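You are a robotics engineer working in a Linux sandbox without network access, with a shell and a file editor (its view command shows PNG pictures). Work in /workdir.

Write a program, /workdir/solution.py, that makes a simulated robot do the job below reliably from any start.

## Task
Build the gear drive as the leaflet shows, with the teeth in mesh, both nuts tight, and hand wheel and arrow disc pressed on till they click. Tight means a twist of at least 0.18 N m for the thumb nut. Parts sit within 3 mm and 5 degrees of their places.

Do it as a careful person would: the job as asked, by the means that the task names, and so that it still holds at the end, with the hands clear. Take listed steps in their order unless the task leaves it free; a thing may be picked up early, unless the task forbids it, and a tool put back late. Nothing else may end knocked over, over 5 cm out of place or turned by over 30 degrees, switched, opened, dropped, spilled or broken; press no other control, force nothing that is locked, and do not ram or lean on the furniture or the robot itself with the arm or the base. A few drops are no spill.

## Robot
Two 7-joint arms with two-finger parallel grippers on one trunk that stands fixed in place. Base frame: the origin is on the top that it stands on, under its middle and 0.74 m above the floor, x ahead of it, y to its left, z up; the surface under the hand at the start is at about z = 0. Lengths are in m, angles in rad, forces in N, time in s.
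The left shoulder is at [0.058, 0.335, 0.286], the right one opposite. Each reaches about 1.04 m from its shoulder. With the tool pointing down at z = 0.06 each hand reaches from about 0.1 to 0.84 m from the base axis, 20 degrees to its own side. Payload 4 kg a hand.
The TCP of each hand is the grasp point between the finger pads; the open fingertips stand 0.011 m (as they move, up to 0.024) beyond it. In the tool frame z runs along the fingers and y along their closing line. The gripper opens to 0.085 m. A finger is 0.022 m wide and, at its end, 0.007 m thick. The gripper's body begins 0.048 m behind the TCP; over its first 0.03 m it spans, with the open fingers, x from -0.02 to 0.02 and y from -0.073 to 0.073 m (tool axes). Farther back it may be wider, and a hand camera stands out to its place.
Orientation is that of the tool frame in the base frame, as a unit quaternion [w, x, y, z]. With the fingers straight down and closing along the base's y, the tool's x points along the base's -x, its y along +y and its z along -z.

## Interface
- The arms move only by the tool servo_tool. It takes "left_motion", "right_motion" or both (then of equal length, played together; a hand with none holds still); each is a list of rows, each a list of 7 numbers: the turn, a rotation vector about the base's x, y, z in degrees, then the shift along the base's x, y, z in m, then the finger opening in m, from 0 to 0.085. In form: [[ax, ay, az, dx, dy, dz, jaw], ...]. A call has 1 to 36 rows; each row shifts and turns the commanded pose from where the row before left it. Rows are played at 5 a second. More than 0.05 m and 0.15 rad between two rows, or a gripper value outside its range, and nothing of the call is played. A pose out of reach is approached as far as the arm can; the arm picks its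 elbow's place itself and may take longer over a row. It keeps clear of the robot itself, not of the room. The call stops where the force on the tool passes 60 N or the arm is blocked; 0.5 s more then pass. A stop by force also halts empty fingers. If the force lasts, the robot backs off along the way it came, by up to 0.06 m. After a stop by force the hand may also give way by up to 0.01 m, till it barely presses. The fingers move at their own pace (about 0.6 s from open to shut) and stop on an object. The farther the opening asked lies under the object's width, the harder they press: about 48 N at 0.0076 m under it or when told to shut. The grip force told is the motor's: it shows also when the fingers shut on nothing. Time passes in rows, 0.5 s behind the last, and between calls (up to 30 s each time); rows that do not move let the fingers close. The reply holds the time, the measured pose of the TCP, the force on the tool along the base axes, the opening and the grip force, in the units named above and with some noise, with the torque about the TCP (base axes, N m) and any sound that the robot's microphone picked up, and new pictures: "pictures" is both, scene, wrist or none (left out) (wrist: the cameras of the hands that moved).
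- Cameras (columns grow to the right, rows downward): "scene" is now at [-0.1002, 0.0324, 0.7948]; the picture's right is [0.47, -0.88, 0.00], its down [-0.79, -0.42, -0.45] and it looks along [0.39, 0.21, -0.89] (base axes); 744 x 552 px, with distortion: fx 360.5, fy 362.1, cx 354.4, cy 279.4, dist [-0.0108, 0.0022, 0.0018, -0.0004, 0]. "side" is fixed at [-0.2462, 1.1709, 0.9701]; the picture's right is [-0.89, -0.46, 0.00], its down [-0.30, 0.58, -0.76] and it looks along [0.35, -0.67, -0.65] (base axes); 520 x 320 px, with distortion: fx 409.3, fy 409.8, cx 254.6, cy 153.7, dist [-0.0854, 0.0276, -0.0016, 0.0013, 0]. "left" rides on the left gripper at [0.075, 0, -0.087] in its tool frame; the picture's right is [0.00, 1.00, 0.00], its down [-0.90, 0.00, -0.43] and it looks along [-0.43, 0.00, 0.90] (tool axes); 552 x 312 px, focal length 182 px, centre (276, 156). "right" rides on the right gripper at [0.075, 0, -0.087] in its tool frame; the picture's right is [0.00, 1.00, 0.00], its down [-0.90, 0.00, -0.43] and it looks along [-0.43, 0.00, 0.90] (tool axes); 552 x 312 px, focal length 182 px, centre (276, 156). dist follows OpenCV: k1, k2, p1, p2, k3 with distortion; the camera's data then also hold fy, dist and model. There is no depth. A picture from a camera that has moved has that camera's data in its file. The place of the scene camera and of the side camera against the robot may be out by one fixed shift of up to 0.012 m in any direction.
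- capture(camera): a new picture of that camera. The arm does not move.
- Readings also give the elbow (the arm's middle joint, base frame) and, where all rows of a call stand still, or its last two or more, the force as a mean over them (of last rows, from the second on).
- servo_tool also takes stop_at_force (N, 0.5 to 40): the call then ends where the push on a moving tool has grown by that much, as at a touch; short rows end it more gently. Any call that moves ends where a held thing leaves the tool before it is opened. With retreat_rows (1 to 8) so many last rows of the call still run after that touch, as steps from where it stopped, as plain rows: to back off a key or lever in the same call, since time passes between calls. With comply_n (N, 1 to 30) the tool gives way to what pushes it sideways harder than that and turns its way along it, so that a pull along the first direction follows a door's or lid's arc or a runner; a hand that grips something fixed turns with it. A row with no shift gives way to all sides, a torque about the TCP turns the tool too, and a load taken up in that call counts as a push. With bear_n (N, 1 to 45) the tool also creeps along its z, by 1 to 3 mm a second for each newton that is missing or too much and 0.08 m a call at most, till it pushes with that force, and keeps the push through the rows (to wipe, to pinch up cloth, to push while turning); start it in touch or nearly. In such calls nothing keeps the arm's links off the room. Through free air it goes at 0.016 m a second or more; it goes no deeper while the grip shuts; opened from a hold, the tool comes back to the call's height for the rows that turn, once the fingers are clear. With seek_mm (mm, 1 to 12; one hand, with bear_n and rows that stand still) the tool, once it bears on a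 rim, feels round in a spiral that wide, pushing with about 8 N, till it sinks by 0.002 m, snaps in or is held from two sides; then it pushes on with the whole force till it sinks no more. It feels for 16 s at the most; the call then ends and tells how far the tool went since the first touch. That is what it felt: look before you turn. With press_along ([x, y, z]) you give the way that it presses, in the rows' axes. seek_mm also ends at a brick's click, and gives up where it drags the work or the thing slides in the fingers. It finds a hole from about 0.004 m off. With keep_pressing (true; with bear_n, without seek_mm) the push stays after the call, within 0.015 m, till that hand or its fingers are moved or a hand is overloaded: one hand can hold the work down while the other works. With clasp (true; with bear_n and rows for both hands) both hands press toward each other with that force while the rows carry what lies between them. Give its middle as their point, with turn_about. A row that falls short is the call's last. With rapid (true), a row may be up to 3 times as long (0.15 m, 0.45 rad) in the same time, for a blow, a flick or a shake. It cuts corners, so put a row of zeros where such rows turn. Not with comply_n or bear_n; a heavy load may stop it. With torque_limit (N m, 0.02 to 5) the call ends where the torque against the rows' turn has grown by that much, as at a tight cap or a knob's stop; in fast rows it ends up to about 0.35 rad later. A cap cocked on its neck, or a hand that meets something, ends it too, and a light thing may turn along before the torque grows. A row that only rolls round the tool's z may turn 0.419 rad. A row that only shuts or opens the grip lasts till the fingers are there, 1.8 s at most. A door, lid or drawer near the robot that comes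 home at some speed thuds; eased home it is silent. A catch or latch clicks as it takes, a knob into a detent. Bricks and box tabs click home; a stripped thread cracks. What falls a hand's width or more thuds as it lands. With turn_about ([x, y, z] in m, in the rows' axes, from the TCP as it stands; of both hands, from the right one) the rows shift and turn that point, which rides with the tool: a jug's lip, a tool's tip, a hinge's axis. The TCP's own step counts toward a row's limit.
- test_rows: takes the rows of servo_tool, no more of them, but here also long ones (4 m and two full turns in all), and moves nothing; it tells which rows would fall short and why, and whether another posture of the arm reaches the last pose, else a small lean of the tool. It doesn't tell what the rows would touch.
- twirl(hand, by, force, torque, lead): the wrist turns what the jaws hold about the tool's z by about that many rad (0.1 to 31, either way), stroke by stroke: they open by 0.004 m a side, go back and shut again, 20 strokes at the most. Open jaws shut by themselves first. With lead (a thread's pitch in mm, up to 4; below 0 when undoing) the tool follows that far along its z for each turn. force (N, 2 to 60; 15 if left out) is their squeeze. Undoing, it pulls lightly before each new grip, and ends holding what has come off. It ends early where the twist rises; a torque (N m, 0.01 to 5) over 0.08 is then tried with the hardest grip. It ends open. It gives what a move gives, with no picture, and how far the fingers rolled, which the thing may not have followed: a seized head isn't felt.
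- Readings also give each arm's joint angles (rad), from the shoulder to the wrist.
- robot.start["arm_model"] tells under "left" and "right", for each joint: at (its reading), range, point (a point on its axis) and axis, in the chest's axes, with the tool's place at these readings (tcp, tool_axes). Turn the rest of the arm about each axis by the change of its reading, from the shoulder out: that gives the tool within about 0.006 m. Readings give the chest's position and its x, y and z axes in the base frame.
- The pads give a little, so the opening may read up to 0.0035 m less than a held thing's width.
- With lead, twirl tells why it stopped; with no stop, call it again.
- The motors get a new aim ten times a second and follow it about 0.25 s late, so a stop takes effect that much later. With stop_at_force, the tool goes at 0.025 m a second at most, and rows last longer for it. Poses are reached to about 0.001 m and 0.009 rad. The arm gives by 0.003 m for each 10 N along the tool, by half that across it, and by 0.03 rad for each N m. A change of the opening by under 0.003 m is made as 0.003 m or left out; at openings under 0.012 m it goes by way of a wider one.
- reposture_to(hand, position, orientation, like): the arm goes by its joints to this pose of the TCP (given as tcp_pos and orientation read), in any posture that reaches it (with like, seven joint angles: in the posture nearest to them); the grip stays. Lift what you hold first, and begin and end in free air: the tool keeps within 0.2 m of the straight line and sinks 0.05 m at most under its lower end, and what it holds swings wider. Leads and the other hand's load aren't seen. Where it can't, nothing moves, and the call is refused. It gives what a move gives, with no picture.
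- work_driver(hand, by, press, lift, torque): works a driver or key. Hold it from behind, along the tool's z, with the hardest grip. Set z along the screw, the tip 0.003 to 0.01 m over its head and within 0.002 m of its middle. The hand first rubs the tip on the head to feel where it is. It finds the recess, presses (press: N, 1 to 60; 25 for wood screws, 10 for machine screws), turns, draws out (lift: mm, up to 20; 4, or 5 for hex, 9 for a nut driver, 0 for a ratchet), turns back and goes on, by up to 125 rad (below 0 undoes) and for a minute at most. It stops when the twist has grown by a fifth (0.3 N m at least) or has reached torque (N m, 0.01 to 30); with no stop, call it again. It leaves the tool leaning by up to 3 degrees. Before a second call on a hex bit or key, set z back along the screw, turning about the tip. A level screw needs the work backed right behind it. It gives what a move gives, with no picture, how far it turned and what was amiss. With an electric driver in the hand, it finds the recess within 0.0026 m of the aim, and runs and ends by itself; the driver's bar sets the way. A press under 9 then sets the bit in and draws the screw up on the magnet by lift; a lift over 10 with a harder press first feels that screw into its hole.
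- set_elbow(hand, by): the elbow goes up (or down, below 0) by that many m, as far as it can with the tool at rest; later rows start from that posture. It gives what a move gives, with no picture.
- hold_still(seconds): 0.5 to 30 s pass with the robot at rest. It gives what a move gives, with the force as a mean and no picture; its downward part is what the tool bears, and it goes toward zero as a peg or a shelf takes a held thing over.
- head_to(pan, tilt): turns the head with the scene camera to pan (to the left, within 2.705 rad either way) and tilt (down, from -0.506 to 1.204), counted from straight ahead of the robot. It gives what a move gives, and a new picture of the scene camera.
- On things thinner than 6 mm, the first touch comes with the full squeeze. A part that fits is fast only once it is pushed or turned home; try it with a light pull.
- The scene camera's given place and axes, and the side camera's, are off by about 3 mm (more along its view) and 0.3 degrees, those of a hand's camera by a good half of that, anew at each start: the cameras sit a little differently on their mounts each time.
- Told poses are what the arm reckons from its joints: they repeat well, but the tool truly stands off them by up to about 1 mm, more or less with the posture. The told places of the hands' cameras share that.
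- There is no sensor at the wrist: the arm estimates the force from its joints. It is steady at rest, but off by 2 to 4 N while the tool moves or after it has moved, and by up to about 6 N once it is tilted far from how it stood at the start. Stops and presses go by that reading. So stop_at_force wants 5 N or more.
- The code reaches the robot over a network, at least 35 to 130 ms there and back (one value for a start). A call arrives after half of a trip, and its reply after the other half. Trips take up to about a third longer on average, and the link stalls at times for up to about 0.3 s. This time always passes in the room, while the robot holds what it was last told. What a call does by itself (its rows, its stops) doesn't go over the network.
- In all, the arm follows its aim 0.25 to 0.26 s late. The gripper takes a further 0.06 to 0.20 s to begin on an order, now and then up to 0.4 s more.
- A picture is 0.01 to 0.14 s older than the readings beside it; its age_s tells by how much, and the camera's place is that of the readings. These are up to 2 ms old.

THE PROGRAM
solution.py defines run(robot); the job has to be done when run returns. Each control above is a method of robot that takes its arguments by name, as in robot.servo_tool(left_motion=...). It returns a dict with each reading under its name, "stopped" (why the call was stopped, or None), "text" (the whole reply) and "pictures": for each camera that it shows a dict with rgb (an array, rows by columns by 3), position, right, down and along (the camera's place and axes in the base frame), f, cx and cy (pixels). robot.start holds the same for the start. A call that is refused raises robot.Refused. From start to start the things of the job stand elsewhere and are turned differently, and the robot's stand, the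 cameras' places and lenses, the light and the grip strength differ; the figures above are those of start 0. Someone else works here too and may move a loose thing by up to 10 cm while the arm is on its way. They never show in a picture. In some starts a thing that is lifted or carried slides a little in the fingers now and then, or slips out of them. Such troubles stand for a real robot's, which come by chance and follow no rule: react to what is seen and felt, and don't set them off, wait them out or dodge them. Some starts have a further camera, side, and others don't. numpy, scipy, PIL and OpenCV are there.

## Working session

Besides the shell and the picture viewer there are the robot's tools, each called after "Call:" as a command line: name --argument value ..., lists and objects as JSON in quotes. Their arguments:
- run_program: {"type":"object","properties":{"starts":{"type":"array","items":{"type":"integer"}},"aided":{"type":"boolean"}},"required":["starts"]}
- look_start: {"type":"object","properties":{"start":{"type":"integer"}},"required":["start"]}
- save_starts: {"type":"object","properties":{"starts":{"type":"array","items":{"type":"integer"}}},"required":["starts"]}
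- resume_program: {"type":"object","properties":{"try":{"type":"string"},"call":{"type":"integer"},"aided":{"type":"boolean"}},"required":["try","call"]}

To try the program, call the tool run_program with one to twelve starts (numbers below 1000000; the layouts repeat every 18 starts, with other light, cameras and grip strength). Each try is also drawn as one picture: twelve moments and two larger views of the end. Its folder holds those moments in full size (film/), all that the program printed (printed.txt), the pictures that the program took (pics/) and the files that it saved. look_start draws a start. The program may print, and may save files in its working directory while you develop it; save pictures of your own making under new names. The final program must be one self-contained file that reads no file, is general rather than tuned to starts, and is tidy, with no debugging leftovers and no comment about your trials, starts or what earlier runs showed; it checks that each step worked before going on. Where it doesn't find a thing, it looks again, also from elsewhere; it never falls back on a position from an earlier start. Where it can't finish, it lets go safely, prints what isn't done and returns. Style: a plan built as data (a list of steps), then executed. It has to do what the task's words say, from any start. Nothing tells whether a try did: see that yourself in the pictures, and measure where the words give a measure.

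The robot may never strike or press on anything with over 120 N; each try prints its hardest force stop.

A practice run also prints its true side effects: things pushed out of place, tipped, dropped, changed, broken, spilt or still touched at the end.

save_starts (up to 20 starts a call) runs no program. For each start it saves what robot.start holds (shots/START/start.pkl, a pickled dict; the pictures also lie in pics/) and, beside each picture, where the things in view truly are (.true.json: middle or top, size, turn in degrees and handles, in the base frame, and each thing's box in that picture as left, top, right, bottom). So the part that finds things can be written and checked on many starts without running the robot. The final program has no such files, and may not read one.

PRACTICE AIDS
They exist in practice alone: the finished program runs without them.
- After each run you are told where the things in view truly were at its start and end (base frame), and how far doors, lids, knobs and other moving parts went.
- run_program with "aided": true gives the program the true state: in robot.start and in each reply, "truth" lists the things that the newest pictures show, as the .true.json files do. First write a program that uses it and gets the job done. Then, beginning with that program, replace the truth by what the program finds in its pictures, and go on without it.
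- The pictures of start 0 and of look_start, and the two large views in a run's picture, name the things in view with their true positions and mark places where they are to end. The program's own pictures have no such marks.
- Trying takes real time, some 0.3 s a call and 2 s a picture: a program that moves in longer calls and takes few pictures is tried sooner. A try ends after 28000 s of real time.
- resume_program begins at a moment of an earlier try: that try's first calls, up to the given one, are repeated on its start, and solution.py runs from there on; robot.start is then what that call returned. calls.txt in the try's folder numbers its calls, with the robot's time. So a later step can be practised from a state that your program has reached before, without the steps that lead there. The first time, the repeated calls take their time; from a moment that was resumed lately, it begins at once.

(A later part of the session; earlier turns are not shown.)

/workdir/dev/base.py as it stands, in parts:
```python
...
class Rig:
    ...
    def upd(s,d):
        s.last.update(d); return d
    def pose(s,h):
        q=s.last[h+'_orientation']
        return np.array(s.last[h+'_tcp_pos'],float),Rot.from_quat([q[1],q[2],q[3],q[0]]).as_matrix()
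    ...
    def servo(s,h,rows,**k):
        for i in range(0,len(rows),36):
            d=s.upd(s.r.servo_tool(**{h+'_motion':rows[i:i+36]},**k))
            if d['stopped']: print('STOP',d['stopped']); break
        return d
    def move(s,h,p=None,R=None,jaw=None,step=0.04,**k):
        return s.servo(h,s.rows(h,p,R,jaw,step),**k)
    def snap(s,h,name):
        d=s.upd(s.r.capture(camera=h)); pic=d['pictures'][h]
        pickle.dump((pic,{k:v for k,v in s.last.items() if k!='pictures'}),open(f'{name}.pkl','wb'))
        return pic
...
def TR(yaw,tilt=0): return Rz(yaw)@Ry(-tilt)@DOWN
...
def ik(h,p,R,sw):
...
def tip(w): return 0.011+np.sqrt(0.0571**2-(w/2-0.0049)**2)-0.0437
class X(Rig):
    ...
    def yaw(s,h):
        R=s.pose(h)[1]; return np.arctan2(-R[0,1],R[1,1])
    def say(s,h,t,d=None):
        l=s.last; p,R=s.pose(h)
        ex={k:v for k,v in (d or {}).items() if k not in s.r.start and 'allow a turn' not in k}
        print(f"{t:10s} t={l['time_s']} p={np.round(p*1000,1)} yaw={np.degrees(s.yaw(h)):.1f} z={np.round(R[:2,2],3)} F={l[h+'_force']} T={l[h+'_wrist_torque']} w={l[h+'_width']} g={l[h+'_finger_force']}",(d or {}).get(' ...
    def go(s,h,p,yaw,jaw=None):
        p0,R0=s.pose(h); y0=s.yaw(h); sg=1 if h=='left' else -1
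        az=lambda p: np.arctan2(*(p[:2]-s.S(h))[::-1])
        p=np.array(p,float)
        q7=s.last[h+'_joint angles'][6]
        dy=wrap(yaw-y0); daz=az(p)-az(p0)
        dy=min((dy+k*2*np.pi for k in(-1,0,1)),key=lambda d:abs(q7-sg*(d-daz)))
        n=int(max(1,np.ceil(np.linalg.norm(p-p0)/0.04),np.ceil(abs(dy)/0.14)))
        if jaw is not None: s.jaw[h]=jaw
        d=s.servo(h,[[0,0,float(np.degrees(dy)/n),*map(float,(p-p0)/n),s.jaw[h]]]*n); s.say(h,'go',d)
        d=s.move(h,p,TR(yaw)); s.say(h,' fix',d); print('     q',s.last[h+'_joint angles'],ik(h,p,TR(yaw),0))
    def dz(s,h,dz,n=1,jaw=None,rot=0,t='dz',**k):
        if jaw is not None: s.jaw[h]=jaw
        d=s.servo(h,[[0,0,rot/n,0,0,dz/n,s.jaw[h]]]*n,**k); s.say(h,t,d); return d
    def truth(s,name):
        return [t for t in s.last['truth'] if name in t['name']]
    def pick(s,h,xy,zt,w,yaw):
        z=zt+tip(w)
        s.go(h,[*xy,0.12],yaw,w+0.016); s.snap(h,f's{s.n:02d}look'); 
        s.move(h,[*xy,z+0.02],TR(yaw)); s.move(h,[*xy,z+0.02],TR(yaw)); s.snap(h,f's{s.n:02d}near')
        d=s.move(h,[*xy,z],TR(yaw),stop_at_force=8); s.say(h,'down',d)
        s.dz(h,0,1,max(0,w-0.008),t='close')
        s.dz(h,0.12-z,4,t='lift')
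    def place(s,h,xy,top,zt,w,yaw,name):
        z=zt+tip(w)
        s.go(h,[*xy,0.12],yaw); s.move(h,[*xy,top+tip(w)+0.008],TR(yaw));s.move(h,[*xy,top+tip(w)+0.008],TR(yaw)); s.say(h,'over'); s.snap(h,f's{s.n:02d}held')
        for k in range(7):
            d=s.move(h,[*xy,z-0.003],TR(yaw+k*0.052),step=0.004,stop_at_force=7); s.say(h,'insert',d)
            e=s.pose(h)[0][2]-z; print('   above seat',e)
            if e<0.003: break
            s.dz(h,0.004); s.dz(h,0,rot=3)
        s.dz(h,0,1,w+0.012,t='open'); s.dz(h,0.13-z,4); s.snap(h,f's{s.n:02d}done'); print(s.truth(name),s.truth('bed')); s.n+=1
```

```bash
cd /workdir; grep -v "^go\|^dz" runs/006*/printed.txt | cut -c1-260 | sed -e "s/'size': [^]]*],//g" | head -120
```

```text
 fix       t=4.5 p=[250.5 620.3 320.4] yaw=120.1 z=[-0.005  0.003] F=[1.6, 0.6, 0.0] T=[0.04, 0.2, -0.03] w=0.085 g=0.0  
     q [-2.026, 0.536, -1.611, 1.684, 0.543, 1.497, 1.408] [-0.9908  0.0988 -0.      1.7134  0.      1.3294  2.038 ]
 fix       t=7.3 p=[ 300.7 -120.4   99.5] yaw=-39.9 z=[ 0.001 -0.003] F=[-0.7, 0.3, -0.7] T=[0.03, -0.09, 0.05] w=0.085 g=0.1  
     q [0.377, 0.421, -0.436, 2.203, 0.325, 0.579, 1.391] [ 0.7188  0.3758 -0.      2.2151  0.      0.5507  1.7246]
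STOP stopped in row 15 (right hand): the force on the tool changed by as much as was asked; the commanded pose now lies on the row's line, as far along as the tool got
touch      t=13.2 p=[ 300.3 -119.3   11.1] yaw=-39.9 z=[0. 0.] F=[-0.4, -0.5, 0.4] T=[0.18, -0.03, 0.07] w=0.085 g=0.2 stopped in row 15 (right hand): the force on the tool changed by as much as was asked; the commanded pose now lies on the row's line, as far 
still      t=14.4 p=[ 300.4 -119.2   11.1] yaw=-39.9 z=[0. 0.] F=[-0.6, -0.4, 0.1] T=[0.17, -0.04, 0.07] w=0.085 g=0.0  {'left_mean force': [1.57, 0.61, 0.0], 'right_mean force': [-0.57, -0.53, 0.24]}
up1        t=15.2 p=[ 300.3 -119.    12.1] yaw=-39.9 z=[ 0.002 -0.001] F=[0.0, -0.3, -0.6] T=[0.16, 0.05, 0.04] w=0.085 g=0.1  
up1        t=16.0 p=[ 300.3 -119.1   13.1] yaw=-39.9 z=[ 0.001 -0.003] F=[-0.9, -1.2, -0.8] T=[0.29, -0.08, 0.02] w=0.085 g=0.1  
up1        t=16.8 p=[ 300.4 -119.7   13.9] yaw=-39.9 z=[ 0.002 -0.001] F=[-0.6, -0.6, -2.7] T=[0.15, 0.0, -0.01] w=0.085 g=0.1  
STOP stopped in row 9 (right hand): the force on the tool changed by as much as was asked; the commanded pose now lies on the row's line, as far along as the tool got
touch      t=22.4 p=[ 300.4 -119.2   20.1] yaw=-39.9 z=[ 0.002 -0.001] F=[-0.5, -1.4, 0.9] T=[0.21, -0.07, 0.1] w=0.0538 g=0.0 stopped in row 9 (right hand): the force on the tool changed by as much as was asked; the commanded pose now lies on the row's line, 
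still      t=23.6 p=[ 300.5 -119.2   20.1] yaw=-39.9 z=[ 0.002 -0.001] F=[-0.3, -1.5, 0.6] T=[0.23, -0.05, 0.11] w=0.0542 g=0.0  {'left_mean force': [1.59, 0.58, 0.01], 'right_mean force': [-0.42, -1.4, 0.73]}
up1        t=24.3 p=[ 300.9 -119.2   21.6] yaw=-40.0 z=[ 0.002 -0.001] F=[0.4, -0.4, 1.1] T=[0.07, 0.09, 0.01] w=0.0538 g=0.0  
up1        t=25.1 p=[ 300.9 -119.4   22.5] yaw=-40.0 z=[ 0.002 -0.001] F=[0.1, 0.2, 0.6] T=[0.04, 0.06, -0.05] w=0.0538 g=0.1  
up1        t=25.9 p=[ 300.7 -119.1   23.5] yaw=-39.9 z=[ 0.002 -0.001] F=[-1.0, -0.1, -0.4] T=[0.05, -0.11, -0.13] w=0.0538 g=0.0  
STOP stopped in row 8 (right hand): the force on the tool changed by as much as was asked; the commanded pose now lies on the row's line, as far along as the tool got
touch      t=31.7 p=[ 300.9 -120.3   24.3] yaw=-39.9 z=[ 0.002 -0.001] F=[-0.3, 0.6, -0.1] T=[-0.02, 0.01, -0.01] w=0.0179 g=0.0 stopped in row 8 (right hand): the force on the tool changed by as much as was asked; the commanded pose now lies on the row's line
still      t=32.9 p=[ 301.  -120.2   24.3] yaw=-39.9 z=[ 0.002 -0.001] F=[-0.2, 0.7, -0.3] T=[-0.04, 0.02, -0.02] w=0.0179 g=0.0  {'left_mean force': [1.58, 0.56, -0.02], 'right_mean force': [-0.21, 0.63, -0.23]}
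up1        t=33.7 p=[ 301.  -120.    25.4] yaw=-39.9 z=[ 0.002 -0.001] F=[-1.0, 0.8, -0.6] T=[-0.03, -0.15, 0.03] w=0.0183 g=0.0  
up1        t=34.5 p=[ 301.  -120.    26.3] yaw=-39.9 z=[ 0.002 -0.001] F=[-0.6, 0.2, -1.6] T=[0.1, -0.08, -0.05] w=0.0183 g=0.1  
up1        t=35.3 p=[ 301.2 -120.1   27.5] yaw=-39.9 z=[ 0.002 -0.001] F=[0.4, 0.1, -2.2] T=[0.1, 0.06, -0.05] w=0.0183 g=0.1  
 fix       t=40.7 p=[228.6 256.6 120.2] yaw=-0.1 z=[0.006 0.006] F=[-0.3, -0.3, 0.8] T=[0.09, -0.09, 0.0] w=0.0343 g=0.0  
     q [1.028, 0.953, -0.607, 1.105, 0.522, 1.222, 1.536] [ 1.292   0.8743  0.      1.1103 -0.      1.157   1.8495]
down       t=44.0 p=[227.7 257.3  31. ] yaw=-0.2 z=[-0.006  0.006] F=[-1.0, 0.4, 1.5] T=[0.11, -0.22, 0.02] w=0.0343 g=0.1  
close      t=45.2 p=[227.5 257.5  32.2] yaw=-0.2 z=[0.004 0.006] F=[0.1, 1.3, 1.3] T=[0.0, -0.08, -0.03] w=0.0179 g=31.0  {'left_mean force': [1.58, 0.54, 0.01], 'right_mean force': [-0.14, 1.03, 1.12]}
lift       t=46.6 p=[228.1 257.5 120.6] yaw=-0.2 z=[0.004 0.004] F=[0.2, 1.0, -1.0] T=[-0.12, 0.0, -0.1] w=0.0179 g=31.9  
 fix       t=49.4 p=[346.5  15.  119.6] yaw=9.2 z=[0.002 0.002] F=[-0.3, 1.2, -1.4] T=[-0.17, -0.01, -0.07] w=0.0179 g=31.4  
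     q [0.419, 0.665, -0.703, 1.763, 0.531, 0.909, 1.95] [ 0.8792  0.5482 -0.      1.7782  0.      0.8152  2.4194]
over       t=51.0 p=[345.2  14.5  84. ] yaw=9.2 z=[0.004 0.004] F=[-1.3, 1.2, -1.2] T=[-0.18, -0.19, 0.08] w=0.0179 g=31.2  
STOP stopped in row 13 (right hand): the force on the tool changed by as much as was asked; the commanded pose now lies on the row's line, as far along as the tool got
insert     t=54.4 p=[344.9  15.2  39.3] yaw=9.2 z=[-0.002 -0.004] F=[-2.0, 0.6, -0.1] T=[0.06, 0.05, 0.13] w=0.0179 g=31.2 stopped in row 13 (right hand): the force on the tool changed by as much as was asked; the commanded pose now lies on the row's line, as 
   above seat 0.0025473881195954423
open       t=55.4 p=[345.9  14.8  39.3] yaw=9.2 z=[-0.002 -0.004] F=[-1.1, 0.1, -0.7] T=[0.1, -0.02, 0.13] w=0.0296 g=0.1  {'left_mean force': [1.63, 0.65, 0.1], 'right_mean force': [-1.09, 0.18, -0.65]}
[{'name': 'short spacer', 'centre': [0.051, 0.163, 0.005],  'yaw': -32.0, 'tilt': 0, 'foot_top_z': [0.0, 0.01]}, {'name': 'short spacer', 'centre': [0.346, 0.015, 0.017],  'yaw': 147.0, 'tilt': 0, 'foot
 fix       t=59.5 p=[164.8 170.4 120.5] yaw=-0.2 z=[-0.004 -0.002] F=[0.6, 0.0, -1.4] T=[0.12, 0.12, -0.08] w=0.0335 g=0.0  
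     q [0.993, 0.764, -0.635, 1.525, 0.499, 1.021, 1.377] [ 1.3661  0.6646 -0.      1.5459  0.      0.9311  1.7755]
down       t=63.0 p=[163.6 170.7  30.3] yaw=0.1 z=[ 0.002 -0.006] F=[1.5, 1.2, -0.3] T=[-0.1, 0.22, 0.04] w=0.0335 g=0.0  
close      t=64.6 p=[163.7 170.7  30.5] yaw=0.1 z=[ 0.002 -0.006] F=[1.5, 1.1, -0.2] T=[-0.11, 0.22, 0.04] w=0.0175 g=33.2  {'left_mean force': [1.58, 0.59, 0.11], 'right_mean force': [1.44, 1.1, -0.25]}
lift       t=66.0 p=[164.2 171.1 120.2] yaw=-0.0 z=[ 0.002 -0.004] F=[0.4, 1.5, -2.6] T=[-0.2, -0.02, -0.08] w=0.0175 g=33.0  
 fix       t=68.8 p=[385.   22.5 120.2] yaw=9.1 z=[-0.002  0.002] F=[-0.1, -1.1, -1.4] T=[0.27, -0.05, -0.06] w=0.0175 g=33.5  
     q [0.391, 0.724, -0.703, 1.649, 0.543, 0.972, 2.014] [ 0.824   0.6034 -0.      1.6691  0.      0.8691  2.4747]
over       t=70.4 p=[386.   20.7  82.1] yaw=9.1 z=[-0.002  0.002] F=[-1.0, 1.5, -0.9] T=[-0.2, -0.05, 0.09] w=0.0175 g=33.4  
STOP stopped in row 12 (right hand): the force on the tool changed by as much as was asked; the commanded pose now lies on the row's line, as far along as the tool got
insert     t=73.8 p=[385.2  21.8  40.3] yaw=9.2 z=[-0.002 -0.006] F=[1.4, 0.1, 1.7] T=[0.03, 0.31, 0.16] w=0.0175 g=33.3 stopped in row 12 (right hand): the force on the tool changed by as much as was asked; the commanded pose now lies on the row's line, as fa
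   above seat -0.00045261188040456035
open       t=74.8 p=[385.2  21.8  40.2] yaw=9.1 z=[-0.002 -0.006] F=[1.6, 0.7, 0.9] T=[0.01, 0.32, 0.15] w=0.0296 g=0.0  {'left_mean force': [1.68, 0.59, 0.08], 'right_mean force': [1.43, 0.5, 1.1]}
[{'name': 'tall spacer', 'centre': [0.385, 0.022, 0.022],  'yaw': 40.0, 'tilt': 0, 'foot_top_z': [0.012, 0.032]}] [{'name': 'gear drive bed', 'centre': [0.326, 0.012, 0.031],  'yaw': 9.0, 'tilt': 0, 'foo
 fix       t=82.6 p=[ 400.  -330.6  319.8] yaw=-60.0 z=[-0.002  0.001] F=[-0.6, 0.8, 0.4] T=[-0.11, 0.0, -0.08] w=0.0296 g=0.1  
     q [-0.431, 0.108, -0.471, 1.717, 0.049, 1.33, 2.046] [ 0.      0.0832 -0.      1.731  -0.      1.3274  2.0944]
 fix       t=87.3 p=[ 248.8 -620.4  320.4] yaw=-119.9 z=[-0.001  0.009] F=[-0.5, 0.7, -1.7] T=[0.24, -0.03, -0.01] w=0.0296 g=0.0  
     q [-0.937, 0.101, 0.072, 1.709, -0.01, 1.34, 2.059] [-0.9908  0.0988 -0.      1.7134  0.      1.3294  2.038 ]
 fix       t=90.9 p=[414.5 281.  320.9] yaw=89.8 z=[-0.    -0.003] F=[1.5, 0.3, 0.8] T=[0.2, 0.21, -0.02] w=0.085 g=0.1  
     q [-0.841, 0.382, -1.346, 1.655, 0.375, 1.408, 1.021] [ 0.1399  0.1263  0.      1.6817 -0.      1.3336  1.4309]
 fix       t=93.6 p=[414.3 279.4 119.6] yaw=90.2 z=[-0.001  0.004] F=[2.2, 1.3, -0.8] T=[-0.05, 0.19, -0.04] w=0.0296 g=0.1  
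     q [-0.564, 0.632, -1.021, 2.047, 0.721, 0.874, 0.698] [ 0.1399  0.3941 -0.      2.0703  0.      0.6772  1.4309]
down       t=97.2 p=[414.1 279.4  46.4] yaw=89.6 z=[-0.004  0.004] F=[1.8, 0.8, 0.5] T=[0.03, 0.3, -0.06] w=0.0296 g=0.1  
close      t=98.3 p=[415.1 279.3  46.7] yaw=89.6 z=[-0.004  0.004] F=[2.7, 1.3, 0.9] T=[-0.05, 0.41, -0.03] w=0.0148 g=40.2  {'left_mean force': [2.4, 1.17, 0.81], 'right_mean force': [-0.35, 0.7, -2.12]}
lift       t=99.8 p=[414.6 279.2 120.2] yaw=89.7 z=[-0.003  0.003] F=[0.8, 0.4, -2.1] T=[0.05, 0.19, -0.08] w=0.0148 g=39.9  
 fix       t=103.5 p=[267.    3.3 119.9] yaw=8.7 z=[-0.006 -0.002] F=[1.9, 1.1, -1.5] T=[-0.1, 0.29, -0.03] w=0.0148 g=40.2  
     q [0.234, 0.831, -1.243, 1.955, 0.911, 1.073, 1.101] [ 1.0075  0.4428  0.      1.9803 -0.      0.7185  1.977 ]
over       t=105.1 p=[266.7   3.3  85.2] yaw=9.2 z=[-0.006 -0.002] F=[-1.1, 1.6, 2.4] T=[-0.05, -0.12, 0.04] w=0.0148 g=39.3  
STOP stopped in row 10 (left hand): the force on the tool changed by as much as was asked; the commanded pose now lies on the row's line, as far along as the tool got
insert     t=108.0 p=[266.4   2.3  53.7] yaw=8.8 z=[0.002 0.004] F=[1.3, 2.7, 0.4] T=[-0.05, 0.2, 0.06] w=0.0148 g=39.3 stopped in row 10 (left hand): the force on the tool changed by as much as was asked; the commanded pose now lies on the row's line, as far 
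   above seat 0.0018386295292515814
open       t=109.2 p=[267.4   2.2  53.5] yaw=8.8 z=[0.002 0.004] F=[0.8, 1.1, -0.9] T=[-0.1, 0.12, 0.04] w=0.0261 g=0.0  {'left_mean force': [0.85, 1.64, -0.53], 'right_mean force': [-0.36, 0.7, -2.12]}
[{'name': 'red pinion', 'centre': [0.267, 0.003, 0.037],  'yaw': -171.0, 'tilt': 0, 'foot_top_z': [0.012, 0.061]}] [{'name': 'gear drive bed', 'centre': [0.326, 0.012, 0.031],  'yaw': 9.0, 'tilt': 0, 'f
 fix       t=114.5 p=[329.6 200.1 119.8] yaw=89.8 z=[-0.001 -0.001] F=[0.4, 0.5, 1.4] T=[0.05, 0.03, -0.03] w=0.0698 g=0.1  
     q [-0.318, 0.503, -1.016, 2.224, 0.646, 0.745, 0.428] [ 0.4487  0.2938 -0.      2.2465  0.      0.6013  1.1221]
down       t=117.8 p=[328.8 199.6  26.6] yaw=90.0 z=[-0.008  0.   ] F=[2.2, 0.2, 0.8] T=[0.01, 0.32, 0.09] w=0.0698 g=0.1  
close      t=119.6 p=[329.1 199.7  26.5] yaw=90.0 z=[-0.008  0.   ] F=[2.4, 0.6, 1.0] T=[0.01, 0.35, 0.1] w=0.0534 g=46.9  {'left_mean force': [2.32, 0.4, 0.83], 'right_mean force': [-0.37, 0.74, -2.2]}
lift       t=121.0 p=[329.5 200.1 119.5] yaw=90.0 z=[-0.003  0.   ] F=[0.7, -0.6, 0.4] T=[0.22, 0.13, -0.09] w=0.0534 g=46.6  
 fix       t=124.7 p=[306.5   9.1 120.4] yaw=8.7 z=[ 0.004 -0.004] F=[0.0, 1.0, 0.4] T=[0.09, -0.09, -0.09] w=0.0534 g=45.4  
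     q [0.176, 0.841, -1.215, 1.902, 0.911, 1.087, 1.213] [ 0.9166  0.4727 -0.      1.9239  0.      0.7449  2.0679]
over       t=126.5 p=[306.2   9.1  79.8] yaw=9.2 z=[0.004 0.006] F=[1.1, 0.7, 1.4] T=[0.04, 0.28, 0.12] w=0.0534 g=45.4  
insert     t=129.9 p=[306.5   9.1  32. ] yaw=8.7 z=[-0.002  0.006] F=[1.9, 0.8, 1.0] T=[0.12, 0.29, -0.01] w=0.0534 g=45.3  
   above seat -0.0004497863243527189
open       t=131.3 p=[305.8   8.8  31.4] yaw=8.7 z=[-0.006 -0.   ] F=[2.9, 0.4, 0.5] T=[0.18, 0.5, -0.01] w=0.0659 g=0.1  {'left_mean force': [2.89, 0.5, 0.82], 'right_mean force': [-0.35, 0.77, -2.23]}
[{'name': 'yellow double gear', 'centre': [0.306, 0.009, 0.022],  'yaw': -171.0, 'tilt': 0, 'foot_top_z': [0.012, 0.031]}] [{'name': 'gear drive bed', 'centre': [0.326, 0.012, 0.031],  'yaw': 9.0, 'tilt
 fix       t=136.5 p=[325.7 281.2 119.1] yaw=90.0 z=[0.003 0.   ] F=[1.4, 1.8, 0.8] T=[-0.07, 0.13, 0.1] w=0.0698 g=0.0  
     q [-0.649, 0.464, -1.079, 2.309, 0.653, 0.71, 0.663] [ 0.1792  0.2409 -0.      2.3333  0.      0.5674  1.3916]
down       t=140.1 p=[324.8 282.1  26.3] yaw=89.8 z=[ 0.003 -0.   ] F=[1.1, -0.1, -1.3] T=[0.12, 0.14, -0.05] w=0.0698 g=0.1  
close      t=141.8 p=[325.  282.1  26.5] yaw=89.8 z=[ 0.003 -0.   ] F=[1.0, 0.1, -1.0] T=[0.1, 0.08, -0.04] w=0.0534 g=47.0  {'left_mean force': [0.9, 0.11, -0.98], 'right_mean force': [-0.34, 0.79, -2.23]}
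lift       t=143.2 p=[325.2 282.8 120.4] yaw=89.8 z=[0.001 0.001] F=[1.6, -0.5, -0.5] T=[0.22, 0.2, -0.03] w=0.0534 g=46.5  
 fix       t=147.0 p=[345.6  16.9 119.8] yaw=8.8 z=[ 0.006 -0.006] F=[2.1, 2.2, -0.9] T=[-0.2, 0.25, -0.07] w=0.0534 g=46.4  
     q [0.119, 0.869, -1.203, 1.841, 0.922, 1.114, 1.316] [ 0.8338  0.5082  0.      1.8561 -0.      0.7774  2.1507]
over       t=148.6 p=[346.3  15.6  79.8] yaw=8.8 z=[-0.002  0.004] F=[-0.1, 0.2, -1.1] T=[0.14, -0.01, 0.04] w=0.0534 g=46.8  
STOP stopped in row 11 (left hand): the force on the tool changed by as much as was asked; the commanded pose now lies on the row's line, as far along as the tool got
insert     t=151.6 p=[346.3  15.7  43.8] yaw=9.1 z=[-0.004 -0.002] F=[3.0, 0.4, 2.3] T=[0.11, 0.53, 0.02] w=0.0534 g=46.5 stopped in row 11 (left hand): the force on the tool changed by as much as was asked; the commanded pose now lies on the row's line, as fa
   above seat 0.0013502136756472771
open       t=152.7 p=[346.3  15.7  43.7] yaw=9.1 z=[-0.004 -0.002] F=[3.1, 0.5, 1.7] T=[0.08, 0.5, 0.04] w=0.0663 g=0.1  {'left_mean force': [2.97, 0.5, 1.78], 'right_mean force': [0.05, 0.51, -1.83]}
[{'name': 'green double gear', 'centre': [0.346, 0.016, 0.032],  'yaw': -171.0, 'tilt': 0, 'foot_top_z': [0.022, 0.041]}] [{'name': 'gear drive bed', 'centre': [0.326, 0.012, 0.031],  'yaw': 9.0, 'tilt'
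 fix       t=157.8 p=[415.4 200.9 119.4] yaw=89.7 z=[0.004 0.007] F=[2.1, 1.9, -0.7] T=[-0.19, 0.22, -0.07] w=0.0706 g=0.0  
     q [-0.291, 0.627, -0.937, 1.991, 0.681, 0.869, 0.553] [ 0.3461  0.4261 -0.      2.0115  0.      0.704   1.2247]
down       t=161.3 p=[415.6 202.2  27.2] yaw=89.8 z=[-0.001 -0.001] F=[0.6, -0.2, 0.2] T=[0.15, 0.0, -0.02] w=0.0706 g=0.0  
close      t=163.0 p=[417.1 202.   30.3] yaw=89.8 z=[ 0.007 -0.001] F=[2.5, 1.6, 6.8] T=[-0.01, 0.09, -0.06] w=0.0534 g=47.0  {'left_mean force': [2.37, 1.53, 5.2], 'right_mean force': [0.08, 0.5, -1.79]}
lift       t=164.3 p=[415.4 201.7 120.3] yaw=89.8 z=[-0.003  0.   ] F=[0.6, 1.4, -0.6] T=[-0.01, 0.01, -0.1] w=0.0534 g=46.4  
 fix       t=168.0 p=[384.9  21.4 120. ] yaw=8.9 z=[ 0.    -0.006] F=[2.2, 2.3, -0.7] T=[-0.21, 0.26, -0.11] w=0.0534 g=46.2  
     q [0.079, 0.906, -1.194, 1.758, 0.923, 1.154, 1.422] [ 0.7591  0.5488 -0.      1.7772  0.      0.8157  2.2254]
over       t=169.9 p=[385.6  21.4  73.8] yaw=8.9 z=[0.004 0.002] F=[1.0, 0.1, 0.1] T=[0.12, 0.1, -0.02] w=0.0534 g=46.4  
STOP stopped in row 7 (left hand): the force on the tool changed by as much as was asked; the commanded pose now lies on the row's line, as far along as the tool got
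insert     t=172.0 p=[385.7  21.   57.2] yaw=8.9 z=[-0.006  0.004] F=[1.8, 1.2, -0.1] T=[-0.07, 0.25, -0.1] w=0.0534 g=45.9 stopped in row 7 (left hand): the force on the tool changed by as much as was asked; the commanded pose now lies on the row's line, as f
   above seat 0.004750213675647277
STOP stopped in row 3 (left hand): the force on the tool changed by as much as was asked; the commanded pose now lies on the row's line, as far along as the tool got
insert     t=174.8 p=[385.5  21.6  57.1] yaw=11.9 z=[-0.004  0.002] F=[1.5, 0.9, 1.0] T=[-0.01, 0.12, -0.05] w=0.0534 g=46.8 stopped in row 3 (left hand): the force on the tool changed by as much as was asked; the commanded pose now lies on the row's line, as 
   above seat 0.0046502136756472745
STOP stopped in row 3 (left hand): the force on the tool changed by as much as was asked; the commanded pose now lies on the row's line, as far along as the tool got
insert     t=177.6 p=[385.4  21.5  57.4] yaw=15.1 z=[-0.004  0.001] F=[1.4, 1.6, -0.2] T=[-0.16, 0.15, 0.0] w=0.0534 g=46.4 stopped in row 3 (left hand): the force on the tool changed by as much as was asked; the commanded pose now lies on the row's line, as f
   above seat 0.004950213675647276
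STOP stopped in row 3 (left hand): the force on the tool changed by as much as was asked; the commanded pose now lies on the row's line, as far along as the tool got
insert     t=180.4 p=[385.6  21.4  57.1] yaw=18.2 z=[ 0.    -0.002] F=[2.2, 1.2, 1.9] T=[-0.13, 0.38, -0.05] w=0.0534 g=45.9 stopped in row 3 (left hand): the force on the tool changed by as much as was asked; the commanded pose now lies on the row's line, as 
   above seat 0.0046502136756472745
STOP stopped in row 3 (left hand): the force on the tool changed by as much as was asked; the commanded pose now lies on the row's line, as far along as the tool got
insert     t=183.3 p=[385.5  21.3  57.2] yaw=20.9 z=[ 0.    -0.002] F=[3.1, 0.3, 0.6] T=[0.12, 0.5, -0.03] w=0.0534 g=46.6 stopped in row 3 (left hand): the force on the tool changed by as much as was asked; the commanded pose now lies on the row's line, as fa
   above seat 0.004750213675647277
STOP stopped in row 3 (left hand): the force on the tool changed by as much as was asked; the commanded pose now lies on the row's line, as far along as the tool got
insert     t=186.1 p=[385.5  21.4  57.2] yaw=24.1 z=[ 0.    -0.002] F=[3.8, 1.1, 1.4] T=[-0.02, 0.54, 0.02] w=0.0534 g=46.5 stopped in row 3 (left hand): the force on the tool changed by as much as was asked; the commanded pose now lies on the row's line, as f
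   above seat 0.004750213675647277
STOP stopped in row 3 (left hand): the force on the tool changed by as much as was asked; the commanded pose now lies on the row's line, as far along as the tool got
insert     t=189.0 p=[385.2  21.3  57.2] yaw=26.8 z=[ 0.    -0.002] F=[2.4, 2.0, 0.7] T=[-0.16, 0.23, 0.1] w=0.0534 g=46.6 stopped in row 3 (left hand): the force on the tool changed by as much as was asked; the commanded pose now lies on the row's line, as fa
```

```bash
cd /workdir; python3 - <<'E'
s=open('dev/base.py').read()
s=s.replace("if d['stopped']: print('STOP',d['stopped']); break","if d['stopped']: break")
s=s.replace("and 'allow a turn' not in k}","and 'allow a turn' not in k and 'mean force' not in k and not k.startswith('stopped')}")
s=s.replace("(d or {}).get('stopped') or ''","((d or {}).get('stopped') or '')[:90]")
s=s.replace("""]*n); s.say(h,'go',d)""","]*n)").replace("""s.say(h,' fix',d); print('     q',s.last[h+'_joint angles'],ik(h,p,TR(yaw),0))""","")
s=s.replace("return [t for t in s.last['truth'] if name in t['name']]","return [{k:t[k] for k in('centre','yaw','tilt','foot_top_z')} for t in s.last['truth'] if name in t['name']]")
s=s.replace("for k in range(7):","for k in range(1):").replace("if e<0.003: break","break")
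open('dev/base.py','w').write(s)
E
cat dev/base.py > solution.py; cat >> solution.py <<'E'
def run(robot):
    g=X(robot); r=np.radians if 'left_width' in robot.start else None
    by=r(9); B=lambda x:np.array([0.326,0.0123])+x*np.array([np.cos(by),np.sin(by)])
    h='left'
    out=[]
    for i in range(8):
        g.servo(h,[[0,0,0,0.02,0.01*(i%3-1),0.01*(i%2),0.06],[0,0,0,-0.02,-0.01*(i%3-1),-0.01*(i%2),0.06]]); out.append(g.pose(h)[0]*1000)
    print(np.round(out,1).T); out=[]
    for i in range(12):
        g.servo(h,[[0,0,0,0.0003*(1 if i<6 else -1),0,0,0.06]]); out.append(g.pose(h)[0]*1000)
    print(np.round(out,1).T)
    g.dz(h,0.19,5); g.go(h,[0.4,0.33,0.32],r(60)); g.go(h,[0.25,0.62,0.32],r(120))
    h='right'; g.go(h,[0.4,-0.33,0.32],r(-60)); g.go(h,[0.25,0.15,0.2],r(-30))
    g.pick(h,[0.051,0.163],0.002,0.018,r(-30)); g.go(h,[0.2,0.15,0.12],r(-30)); g.place(h,B(-0.02),0.052,0.033,0.018,by,'short')
    g.pick(h,[0.345,-0.346],0.013,0.026,r(180)); g.place(h,B(0),0.061,0.042,0.026,by+np.pi,'bar')
    g.dz(h,0.19,5); g.go(h,[0.4,-0.33,0.32],r(-120)); g.go('right',[0.2,-0.62,0.32],r(-160))
    h='left'; g.go(h,[0.4,0.28,0.32],r(90)); g.go(h,[0.3,0.,0.2],r(90))
    g.pick(h,[0.237,-0.3],0.010,0.026,r(90))
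    z=0.061+0.005+tip(0.026)
    g.go(h,[*B(0.11),0.12],r(130)); g.move(h,[*B(0.11),z+0.004],TR(r(130))); g.snap(h,'nutheld')
    g.dz(h,-0.02,10,stop_at_force=6); print(g.truth('nut'))
    for i in range(4):
        d=g.upd(robot.twirl(hand=h,by=6.28 if i==0 else 31,force=15,torque=0.25,lead=1.0)); g.say(h,'twirl',d); print(g.last[h+'_joint angles'])
        g.snap(h,f'tw{i}'); print(g.truth('nut'),g.truth('bed'))
E
tail -3 runs/006*/calls.txt
```

```text
162 191.6 s servo_tool
163 193.0 s servo_tool
164 193.1 s capture
```

Call:
resume_program --try "006_start14" --call 163 --aided true

```text
start 14: the program ran to its end; ended at 488 s after 98 calls; force stops 0; side effects: none; picture: runs/007_start14/film.png
truly, at the start (base frame, m): gear drive bed middle [0.326, 0.012, 0.031], turned 9.0 degrees; red pinion middle [0.415, 0.28, 0.03], turned -90.0 degrees; yellow double gear middle [0.33, 0.2, 0.015], turned -90.0 degrees; green double gear middle [0.325, 0.282, 0.015], turned -90.0 degrees; blue gear middle [0.415, 0.202, 0.02], turned -90.0 degrees; short spacer middle [0.051, 0.163, 0.005], turned -32.0 degrees; short spacer middle [0.228, 0.257, 0.01], turned 137.0 degrees; tall spacer middle [0.164, 0.171, 0.01], turned 30.0 degrees; bridge bar middle [0.345, -0.346, 0.016], turned 0.0 degrees; thumb nut middle [0.191, -0.214, 0.008], turned -147.0 degrees; thumb nut middle [0.237, -0.3, 0.013], turned 9.0 degrees; orange hand wheel middle [0.364, -0.245, 0.02], turned 12.0 degrees; black arrow disc middle [0.286, -0.226, 0.011], turned 79.0 degrees; gear drive leaflet middle [0.599, -0.075, 0.133], turned -90.0 degrees; gear tray middle [0.33, 0.24, 0.006], turned -90.0 degrees; fittings tray middle [0.345, -0.29, 0.007], turned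 -90.0 degrees
truly, at the end (base frame, m): gear drive bed middle [0.326, 0.012, 0.031], turned 9.0 degrees; red pinion middle [0.266, 0.003, 0.037], turned 119.0 degrees; yellow double gear middle [0.306, 0.01, 0.022], turned -126.0 degrees; green double gear middle [0.346, 0.015, 0.032], turned 158.0 degrees; blue gear middle [0.385, 0.022, 0.047], turned -153.0 degrees; short spacer middle [0.306, 0.009, 0.036], turned 7.0 degrees; short spacer middle [0.346, 0.015, 0.017], turned 116.0 degrees; tall spacer middle [0.385, 0.021, 0.022], turned 39.0 degrees; bridge bar middle [0.325, 0.013, 0.046], turned 9.0 degrees; thumb nut middle [0.191, -0.214, 0.008], turned -147.0 degrees; thumb nut middle [0.434, 0.029, 0.056], turned 33.0 degrees; orange hand wheel middle [0.364, -0.245, 0.02], turned 12.0 degrees; black arrow disc middle [0.286, -0.226, 0.011], turned 79.0 degrees; gear drive leaflet middle [0.599, -0.075, 0.133], turned -90.0 degrees; gear tray middle [0.33, 0.24, 0.006], turned -90.0 degrees; fittings tray middle [0.345, -0.29, 0.007], turned -90.0 degrees
ft       t=299.5 p=[ 236.  -299.7  119.9] yaw=89.8 z=[-0.003  0.003] F=[0.8, 2.1, 0.8] T=[-0.14, 0.11, -0.13] w=0.0257 g=47.0  
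dz         t=305.9 p=[434.5  30.   82.8] yaw=130.2 z=[ 0. -0.] F=[2.9, 1.1, 3.2] T=[0.0, 0.23, 0.0] w=0.0257 g=46.4 stopped in row 8 (left hand): the force on the tool changed by as much as was asked; the c 
[{'centre': [0.191, -0.214, 0.008], 'yaw': -147.0, 'tilt': 0, 'foot_top_z': [0.0, 0.015]}, {'centre': [0.435, 0.029, 0.062], 'yaw': 53.0, 'tilt': 0, 'foot_top_z': [0.055, 0.07]}]
twirl      t=328.4 p=[434.5  29.9  81.7] yaw=-49.8 z=[-0.002  0.001] F=[1.4, -0.1, 2.0] T=[0.18, 0.15, -0.02] w=0.0382 g=0.1  {'fingers rolled': 6.283, 'strokes': 3}
[0.08, 0.972, -1.075, 1.674, 0.949, 1.107, 2.564]
[{'centre': [0.191, -0.214, 0.008], 'yaw': -147.0, 'tilt': 0, 'foot_top_z': [0.0, 0.015]}, {'centre': [0.435, 0.029, 0.061], 'yaw': 53.0, 'tilt': 0, 'foot_top_z': [0.054, 0.069]}] [{'centre': [0.326, 0.012, 0.031], 'yaw': 9.0, 'tilt': 0, 'foot_top_z': [0.0, 0.061]}]
twirl      t=387.6 p=[434.4  29.7  78.7] yaw=-69.8 z=[0.009 0.009] F=[1.4, 0.3, 1.8] T=[0.01, 0.2, -0.03] w=0.0382 g=0.0  {'fingers rolled': 12.915, 'strokes': 5}
[0.105, 0.949, -1.026, 1.681, 0.929, 1.075, 2.922]
[{'centre': [0.191, -0.214, 0.008], 'yaw': -147.0, 'tilt': 0, 'foot_top_z': [0.0, 0.015]}, {'centre': [0.435, 0.029, 0.059], 'yaw': 34.0, 'tilt': 0, 'foot_top_z': [0.052, 0.067]}] [{'centre': [0.326, 0.012, 0.031], 'yaw': 9.0, 'tilt': 0, 'foot_top_z': [0.0, 0.061]}]
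twirl      t=459.6 p=[434.7  29.6  75.8] yaw=-70.3 z=[ 0.007 -0.007] F=[0.2, 2.2, 2.2] T=[-0.23, 0.01, -0.07] w=0.0382 g=0.1  {'fingers rolled': 15.708, 'strokes': 6}
[0.093, 0.953, -1.028, 1.691, 0.932, 1.052, 2.932]
[{'centre': [0.191, -0.214, 0.008], 'yaw': -147.0, 'tilt': 0, 'foot_top_z': [0.0, 0.015]}, {'centre': [0.435, 0.029, 0.057], 'yaw': -146.0, 'tilt': 0, 'foot_top_z': [0.049, 0.064]}] [{'centre': [0.326, 0.012, 0.031], 'yaw': 9.0, 'tilt': 0, 'foot_top_z': [0.0, 0.061]}]
twirl      t=487.5 p=[434.5  29.6  75.3] yaw=-26.4 z=[ 0.011 -0.007] F=[1.7, -0.1, -0.4] T=[0.14, 0.29, 0.06] w=0.0382 g=0.0 the twist at the wrist rose to the torque asked for {'fingers rolled': 2.862, 'strokes': 3}
[0.166, 0.867, -0.86, 1.696, 0.794, 0.951, 2.265]
[{'centre': [0.191, -0.214, 0.008], 'yaw': -147.0, 'tilt': 0, 'foot_top_z': [0.0, 0.015]}, {'centre': [0.434, 0.029, 0.056], 'yaw': 33.0, 'tilt': 0, 'foot_top_z': [0.049, 0.064]}] [{'centre': [0.326, 0.012, 0.031], 'yaw': 9.0, 'tilt': 0, 'foot_top_z': [0.0, 0.061]}]
```

```bash
cd /workdir; grep -v "^lift" runs/007*/printed.txt | cut -c1-230 | head -26
```

```text
[[385.2 385.3 385.5 385.2 385.3 384.9 385.2 385.4]
 [ 21.6  21.5  21.6  21.4  21.8  21.3  21.7  21.6]
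 [138.6 138.5 138.6 139.3 138.5 138.6 138.5 138.2]]
[[385.2 385.1 386.1 386.1 386.1 387.1 387.1 386.1 386.1 386.1 385.2 385.2]
 [ 21.6  21.6  21.5  21.5  21.5  21.2  21.2  21.3  21.3  21.3  21.3  21.4]
 [138.4 138.3 138.1 138.2 138.2 138.3 138.3 138.3 138.2 138.2 139.3 139.2]]
dz         t=212.1 p=[384.3  21.4 329.2] yaw=29.9 z=[ 0.003 -0.003] F=[1.3, 0.5, 0.7] T=[0.03, 0.15, -0.05] w=0.0663 g=0.1  
down       t=234.7 p=[ 51.4 162.8  26.1] yaw=-29.9 z=[-0.001 -0.002] F=[-0.5, 1.1, 0.4] T=[0.01, -0.08, 0.13] w=0.0335 g=0.2  
close      t=235.9 p=[ 51.4 162.8  26.2] yaw=-29.9 z=[-0.001 -0.002] F=[-0.5, 1.1, 0.8] T=[0.02, -0.09, 0.14] w=0.0179 g=35.5  
over       t=243.6 p=[306.4   9.1  84.4] yaw=9.2 z=[ 0.002 -0.006] F=[-1.2, 1.3, -0.7] T=[-0.16, -0.25, -0.01] w=0.0179 g=35.7  
insert     t=246.2 p=[306.4   8.9  57. ] yaw=9.2 z=[0.002 0.   ] F=[-0.6, 1.1, 1.2] T=[0.07, -0.13, 0.25] w=0.0179 g=35.8 stopped in row 8 (right hand): the force on the tool changed by as much as was asked; the  
   above seat -0.00025261188040456156
open       t=247.2 p=[306.4   8.9  56.9] yaw=9.2 z=[0.002 0.   ] F=[-0.5, 1.3, 0.3] T=[0.09, -0.15, 0.25] w=0.0296 g=0.0  
dz         t=248.6 p=[306.5   8.7 130.6] yaw=9.2 z=[-0.004  0.002] F=[0.1, 0.9, -2.3] T=[-0.08, -0.01, 0.05] w=0.0296 g=0.0  
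[{'centre': [0.306, 0.009, 0.036], 'yaw': 7.0, 'tilt': 0, 'foot_top_z': [0.031, 0.041]}, {'centre': [0.346, 0.015, 0.017], 'yaw': 116.0, 'tilt': 0, 'foot_top_z': [0.012, 0.022]}] [{'centre': [0.326, 0.012, 0.031], 'yaw': 9.0, 'til
down       t=258.3 p=[ 344.5 -346.4   36.7] yaw=179.8 z=[-0.002 -0.002] F=[-0.6, 0.6, 1.6] T=[-0.02, -0.11, 0.11] w=0.0417 g=0.1  
close      t=260.0 p=[ 344.5 -346.2   37.1] yaw=-179.8 z=[-0.     0.004] F=[0.2, -0.2, 0.1] T=[0.16, 0.08, 0.12] w=0.0261 g=46.7  
over       t=266.5 p=[326.   12.5  92.8] yaw=-171.3 z=[0.004 0.   ] F=[-0.3, -0.6, -0.2] T=[0.19, 0.01, -0.01] w=0.0261 g=47.1  
insert     t=269.1 p=[326.3  12.3  66.7] yaw=-170.9 z=[-0.002 -0.   ] F=[0.8, -0.8, 1.5] T=[0.25, -0.14, 0.04] w=0.0261 g=46.7 stopped in row 8 (right hand): the force on the tool changed by as much as was asked; the  
   above seat 0.0008774381330782094
open       t=270.1 p=[326.4  12.4  66.7] yaw=-171.1 z=[-0.002  0.002] F=[-0.1, -0.1, -0.4] T=[0.18, -0.04, -0.01] w=0.0374 g=0.0  
dz         t=271.5 p=[326.3  12.5 130.9] yaw=-171.1 z=[-0.     0.002] F=[0.1, -0.8, -1.8] T=[0.26, 0.09, -0.16] w=0.0374 g=0.1  
[{'centre': [0.326, 0.013, 0.046], 'yaw': 9.0, 'tilt': 0, 'foot_top_z': [0.043, 0.049]}] [{'centre': [0.326, 0.012, 0.031], 'yaw': 9.0, 'tilt': 0, 'foot_top_z': [0.0, 0.061]}]
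dz         t=273.4 p=[326.   12.2 321.2] yaw=-171.1 z=[0. 0.] F=[0.3, 0.3, -1.7] T=[0.08, 0.06, 0.0] w=0.0374 g=0.1  
down       t=296.3 p=[ 236.1 -300.    33.1] yaw=89.8 z=[-0.001  0.004] F=[1.1, 0.2, 1.4] T=[0.2, 0.19, 0.04] w=0.0425 g=0.1  
close      t=298.1 p=[ 236.  -300.    34.4] yaw=89.8 z=[-0.001  0.004] F=[1.2, 0.2, 1.3] T=[0.19, 0.17, -0.01] w=0.0257 g=46.8  
```

```bash
cd /workdir; cat dev/base.py > solution.py; cat >> solution.py <<'E'
def run(robot):
    g=X(robot); r=np.radians
    by=r(9); B=lambda x:np.array([0.3258,0.0123])+x*np.array([np.cos(by),np.sin(by)])
    h='left'
    g.dz(h,0.05,2)
    for name,xy,w,x in (('wheel',[0.364,-0.245],0.048,-0.06),('disc',[0.286,-0.226],0.042,0.06)):
        g.pick(h,xy,0.007,w,r(90))
        g.go(h,[*B(x),0.12],by); g.move(h,[*B(x),0.069+tip(w)],TR(by)); g.snap(h,name+'held')
        g.dz(h,-0.02,10,stop_at_force=6,t=name); print(g.truth(name))
        for f in (10,15,20,25,30,40):
            d=g.dz(h,0,5,bear_n=f,t=f'bear{f}'); print(g.truth(name))
            if 'click' in d['text']: print(d['text'][-300:]); break
        g.dz(h,0,3,t='rest')
        g.dz(h,0.004,4,stop_at_force=5,t='pull'); print(g.truth(name),g.truth('bed'))
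        g.dz(h,-0.006,4,stop_at_force=5)
        g.dz(h,0,1,w+0.012,t='open'); g.dz(h,0.05,2); g.snap(h,name+'done'); g.n+=1
    g.pick(h,[0.191,-0.214],0.005,0.026,r(0)) if 0 else None
    g.pick(h,[0.190,-0.214],0.005,0.026,r(0))
    z=0.061+0.005+tip(0.026)
    g.go(h,[*B(-0.11),0.12],r(100));g.go(h,[*B(-0.11),0.12],r(200)); g.move(h,[*B(-0.11),z+0.004],TR(r(200))); g.snap(h,'nutheld')
    g.dz(h,-0.02,10,stop_at_force=6); print(g.truth('nut'))
    for i in range(12):
        d=g.dz(h,-0.00064,10,rot=-230,t='turn',torque_limit=0.2); print(g.truth('nut')[0],g.last[h+'_joint angles'])
        if d['stopped'] and i>7: break
        g.dz(h,0,1,0.036,t='lift'); 
        y=(r(200)-g.yaw(h))%(2*np.pi)
        g.dz(h,0,10,rot=np.degrees(y) if y<4.1 else 0,t='back'); g.dz(h,0,1,0.02,t='lift')
    g.dz(h,0,1,0.0)
    for i in range(14):
        d=g.dz(h,0,1,rot=-2,t='tight'); print(g.truth('nut')[0],g.truth('bed'))
E
tail -3 runs/007*/calls.txt
```

```text
259 459.7 s capture
260 487.5 s twirl
261 487.6 s capture
```

Call:
resume_program --try "007_start14" --call 260 --aided true

```text
start 14: the program ran to its end; ended at 706 s after 129 calls; force stops 0; side effects: gd nut0 is still touched; picture: runs/008_start14/film.png
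truly, at the start (base frame, m): gear drive bed middle [0.326, 0.012, 0.031], turned 9.0 degrees; red pinion middle [0.415, 0.28, 0.03], turned -90.0 degrees; yellow double gear middle [0.33, 0.2, 0.015], turned -90.0 degrees; green double gear middle [0.325, 0.282, 0.015], turned -90.0 degrees; blue gear middle [0.415, 0.202, 0.02], turned -90.0 degrees; short spacer middle [0.051, 0.163, 0.005], turned -32.0 degrees; short spacer middle [0.228, 0.257, 0.01], turned 137.0 degrees; tall spacer middle [0.164, 0.171, 0.01], turned 30.0 degrees; bridge bar middle [0.345, -0.346, 0.016], turned 0.0 degrees; thumb nut middle [0.191, -0.214, 0.008], turned -147.0 degrees; thumb nut middle [0.237, -0.3, 0.013], turned 9.0 degrees; orange hand wheel middle [0.364, -0.245, 0.02], turned 12.0 degrees; black arrow disc middle [0.286, -0.226, 0.011], turned 79.0 degrees; gear drive leaflet middle [0.599, -0.075, 0.133], turned -90.0 degrees; gear tray middle [0.33, 0.24, 0.006], turned -90.0 degrees; fittings tray middle [0.345, -0.29, 0.007], turned -90.0 degrees
truly, at the end (base frame, m): gear drive bed middle [0.326, 0.012, 0.031], turned 9.0 degrees; red pinion middle [0.266, 0.002, 0.037], turned 117.0 degrees; yellow double gear middle [0.306, 0.009, 0.022], turned 91.0 degrees; green double gear middle [0.346, 0.016, 0.032], turned 33.0 degrees; blue gear middle [0.385, 0.021, 0.047], turned -81.0 degrees; bridge bar middle [0.325, 0.012, 0.046], turned 9.0 degrees; thumb nut middle [0.217, -0.005, 0.056], turned -70.0 degrees; thumb nut middle [0.434, 0.029, 0.056], turned 31.0 degrees; orange hand wheel middle [0.266, 0.002, 0.067], turned -71.0 degrees; black arrow disc middle [0.385, 0.021, 0.058], turned 68.0 degrees; gear tray middle [0.33, 0.24, 0.006], turned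 -90.0 degrees; fittings tray middle [0.345, -0.29, 0.007], turned -90.0 degrees; gear drive leaflet middle [0.599, -0.075, 0.133], turned -90.0 degrees
e': [0.326, 0.012, 0.031], 'yaw': 9.0, 'tilt': 0, 'foot_top_z': [0.0, 0.061]}]
tight      t=700.8 p=[217.3  -5.3  75.3] yaw=28.2 z=[ 0.003 -0.003] F=[1.8, -0.3, -0.5] T=[0.13, 0.22, 0.4] w=0.0257 g=46.8  
{'centre': [0.217, -0.005, 0.056], 'yaw': -68.0, 'tilt': 0, 'foot_top_z': [0.049, 0.064]} [{'centre': [0.326, 0.012, 0.031], 'yaw': 9.0, 'tilt': 0, 'foot_top_z': [0.0, 0.061]}]
tight      t=701.6 p=[217.4  -5.2  75.3] yaw=26.2 z=[ 0.001 -0.004] F=[2.8, 2.2, 1.5] T=[0.07, 0.54, 0.37] w=0.0261 g=47.3  
{'centre': [0.217, -0.005, 0.056], 'yaw': -69.0, 'tilt': 0, 'foot_top_z': [0.049, 0.064]} [{'centre': [0.326, 0.012, 0.031], 'yaw': 9.0, 'tilt': 0, 'foot_top_z': [0.0, 0.061]}]
tight      t=702.4 p=[217.6  -5.1  75.2] yaw=24.2 z=[ 0.001 -0.004] F=[1.1, 1.3, 0.4] T=[-0.15, -0.03, 0.34] w=0.0261 g=47.1  
{'centre': [0.217, -0.005, 0.056], 'yaw': -69.0, 'tilt': 0, 'foot_top_z': [0.049, 0.064]} [{'centre': [0.326, 0.012, 0.031], 'yaw': 9.0, 'tilt': 0, 'foot_top_z': [0.0, 0.061]}]
tight      t=703.1 p=[217.2  -5.3  75.2] yaw=22.0 z=[ 0.002 -0.002] F=[2.1, 0.1, -0.4] T=[0.32, 0.2, 0.29] w=0.0261 g=47.8  
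{'centre': [0.217, -0.005, 0.056], 'yaw': -69.0, 'tilt': 0, 'foot_top_z': [0.049, 0.064]} [{'centre': [0.326, 0.012, 0.031], 'yaw': 9.0, 'tilt': 0, 'foot_top_z': [0.0, 0.061]}]
tight      t=703.9 p=[216.9  -5.4  75.2] yaw=20.0 z=[ 0.002 -0.002] F=[0.4, 0.3, -0.2] T=[0.18, 0.12, 0.29] w=0.0261 g=47.3  
{'centre': [0.217, -0.005, 0.056], 'yaw': -70.0, 'tilt': 0, 'foot_top_z': [0.049, 0.064]} [{'centre': [0.326, 0.012, 0.031], 'yaw': 9.0, 'tilt': 0, 'foot_top_z': [0.0, 0.061]}]
tight      t=704.7 p=[217.2  -5.2  75.2] yaw=17.9 z=[ 0.002 -0.002] F=[1.8, 1.1, 0.0] T=[-0.07, 0.19, 0.17] w=0.0261 g=47.2  
{'centre': [0.217, -0.005, 0.056], 'yaw': -70.0, 'tilt': 0, 'foot_top_z': [0.049, 0.064]} [{'centre': [0.326, 0.012, 0.031], 'yaw': 9.0, 'tilt': 0, 'foot_top_z': [0.0, 0.061]}]
tight      t=705.5 p=[217.3  -5.2  75.2] yaw=16.0 z=[ 0.002 -0.002] F=[1.4, 1.6, 2.5] T=[0.08, 0.14, 0.13] w=0.0261 g=47.6  
{'centre': [0.217, -0.005, 0.056], 'yaw': -70.0, 'tilt': 0, 'foot_top_z': [0.049, 0.064]} [{'centre': [0.326, 0.012, 0.031], 'yaw': 9.0, 'tilt': 0, 'foot_top_z': [0.0, 0.061]}]
tight      t=706.3 p=[217.2  -5.2  75.2] yaw=13.9 z=[ 0.002 -0.004] F=[0.7, 0.1, 1.8] T=[0.03, 0.07, 0.07] w=0.0257 g=46.5  
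{'centre': [0.217, -0.005, 0.056], 'yaw': -70.0, 'tilt': 0, 'foot_top_z': [0.049, 0.064]} [{'centre': [0.326, 0.012, 0.031], 'yaw': 9.0, 'tilt': 0, 'foot_top_z': [0.0, 0.061]}]
```

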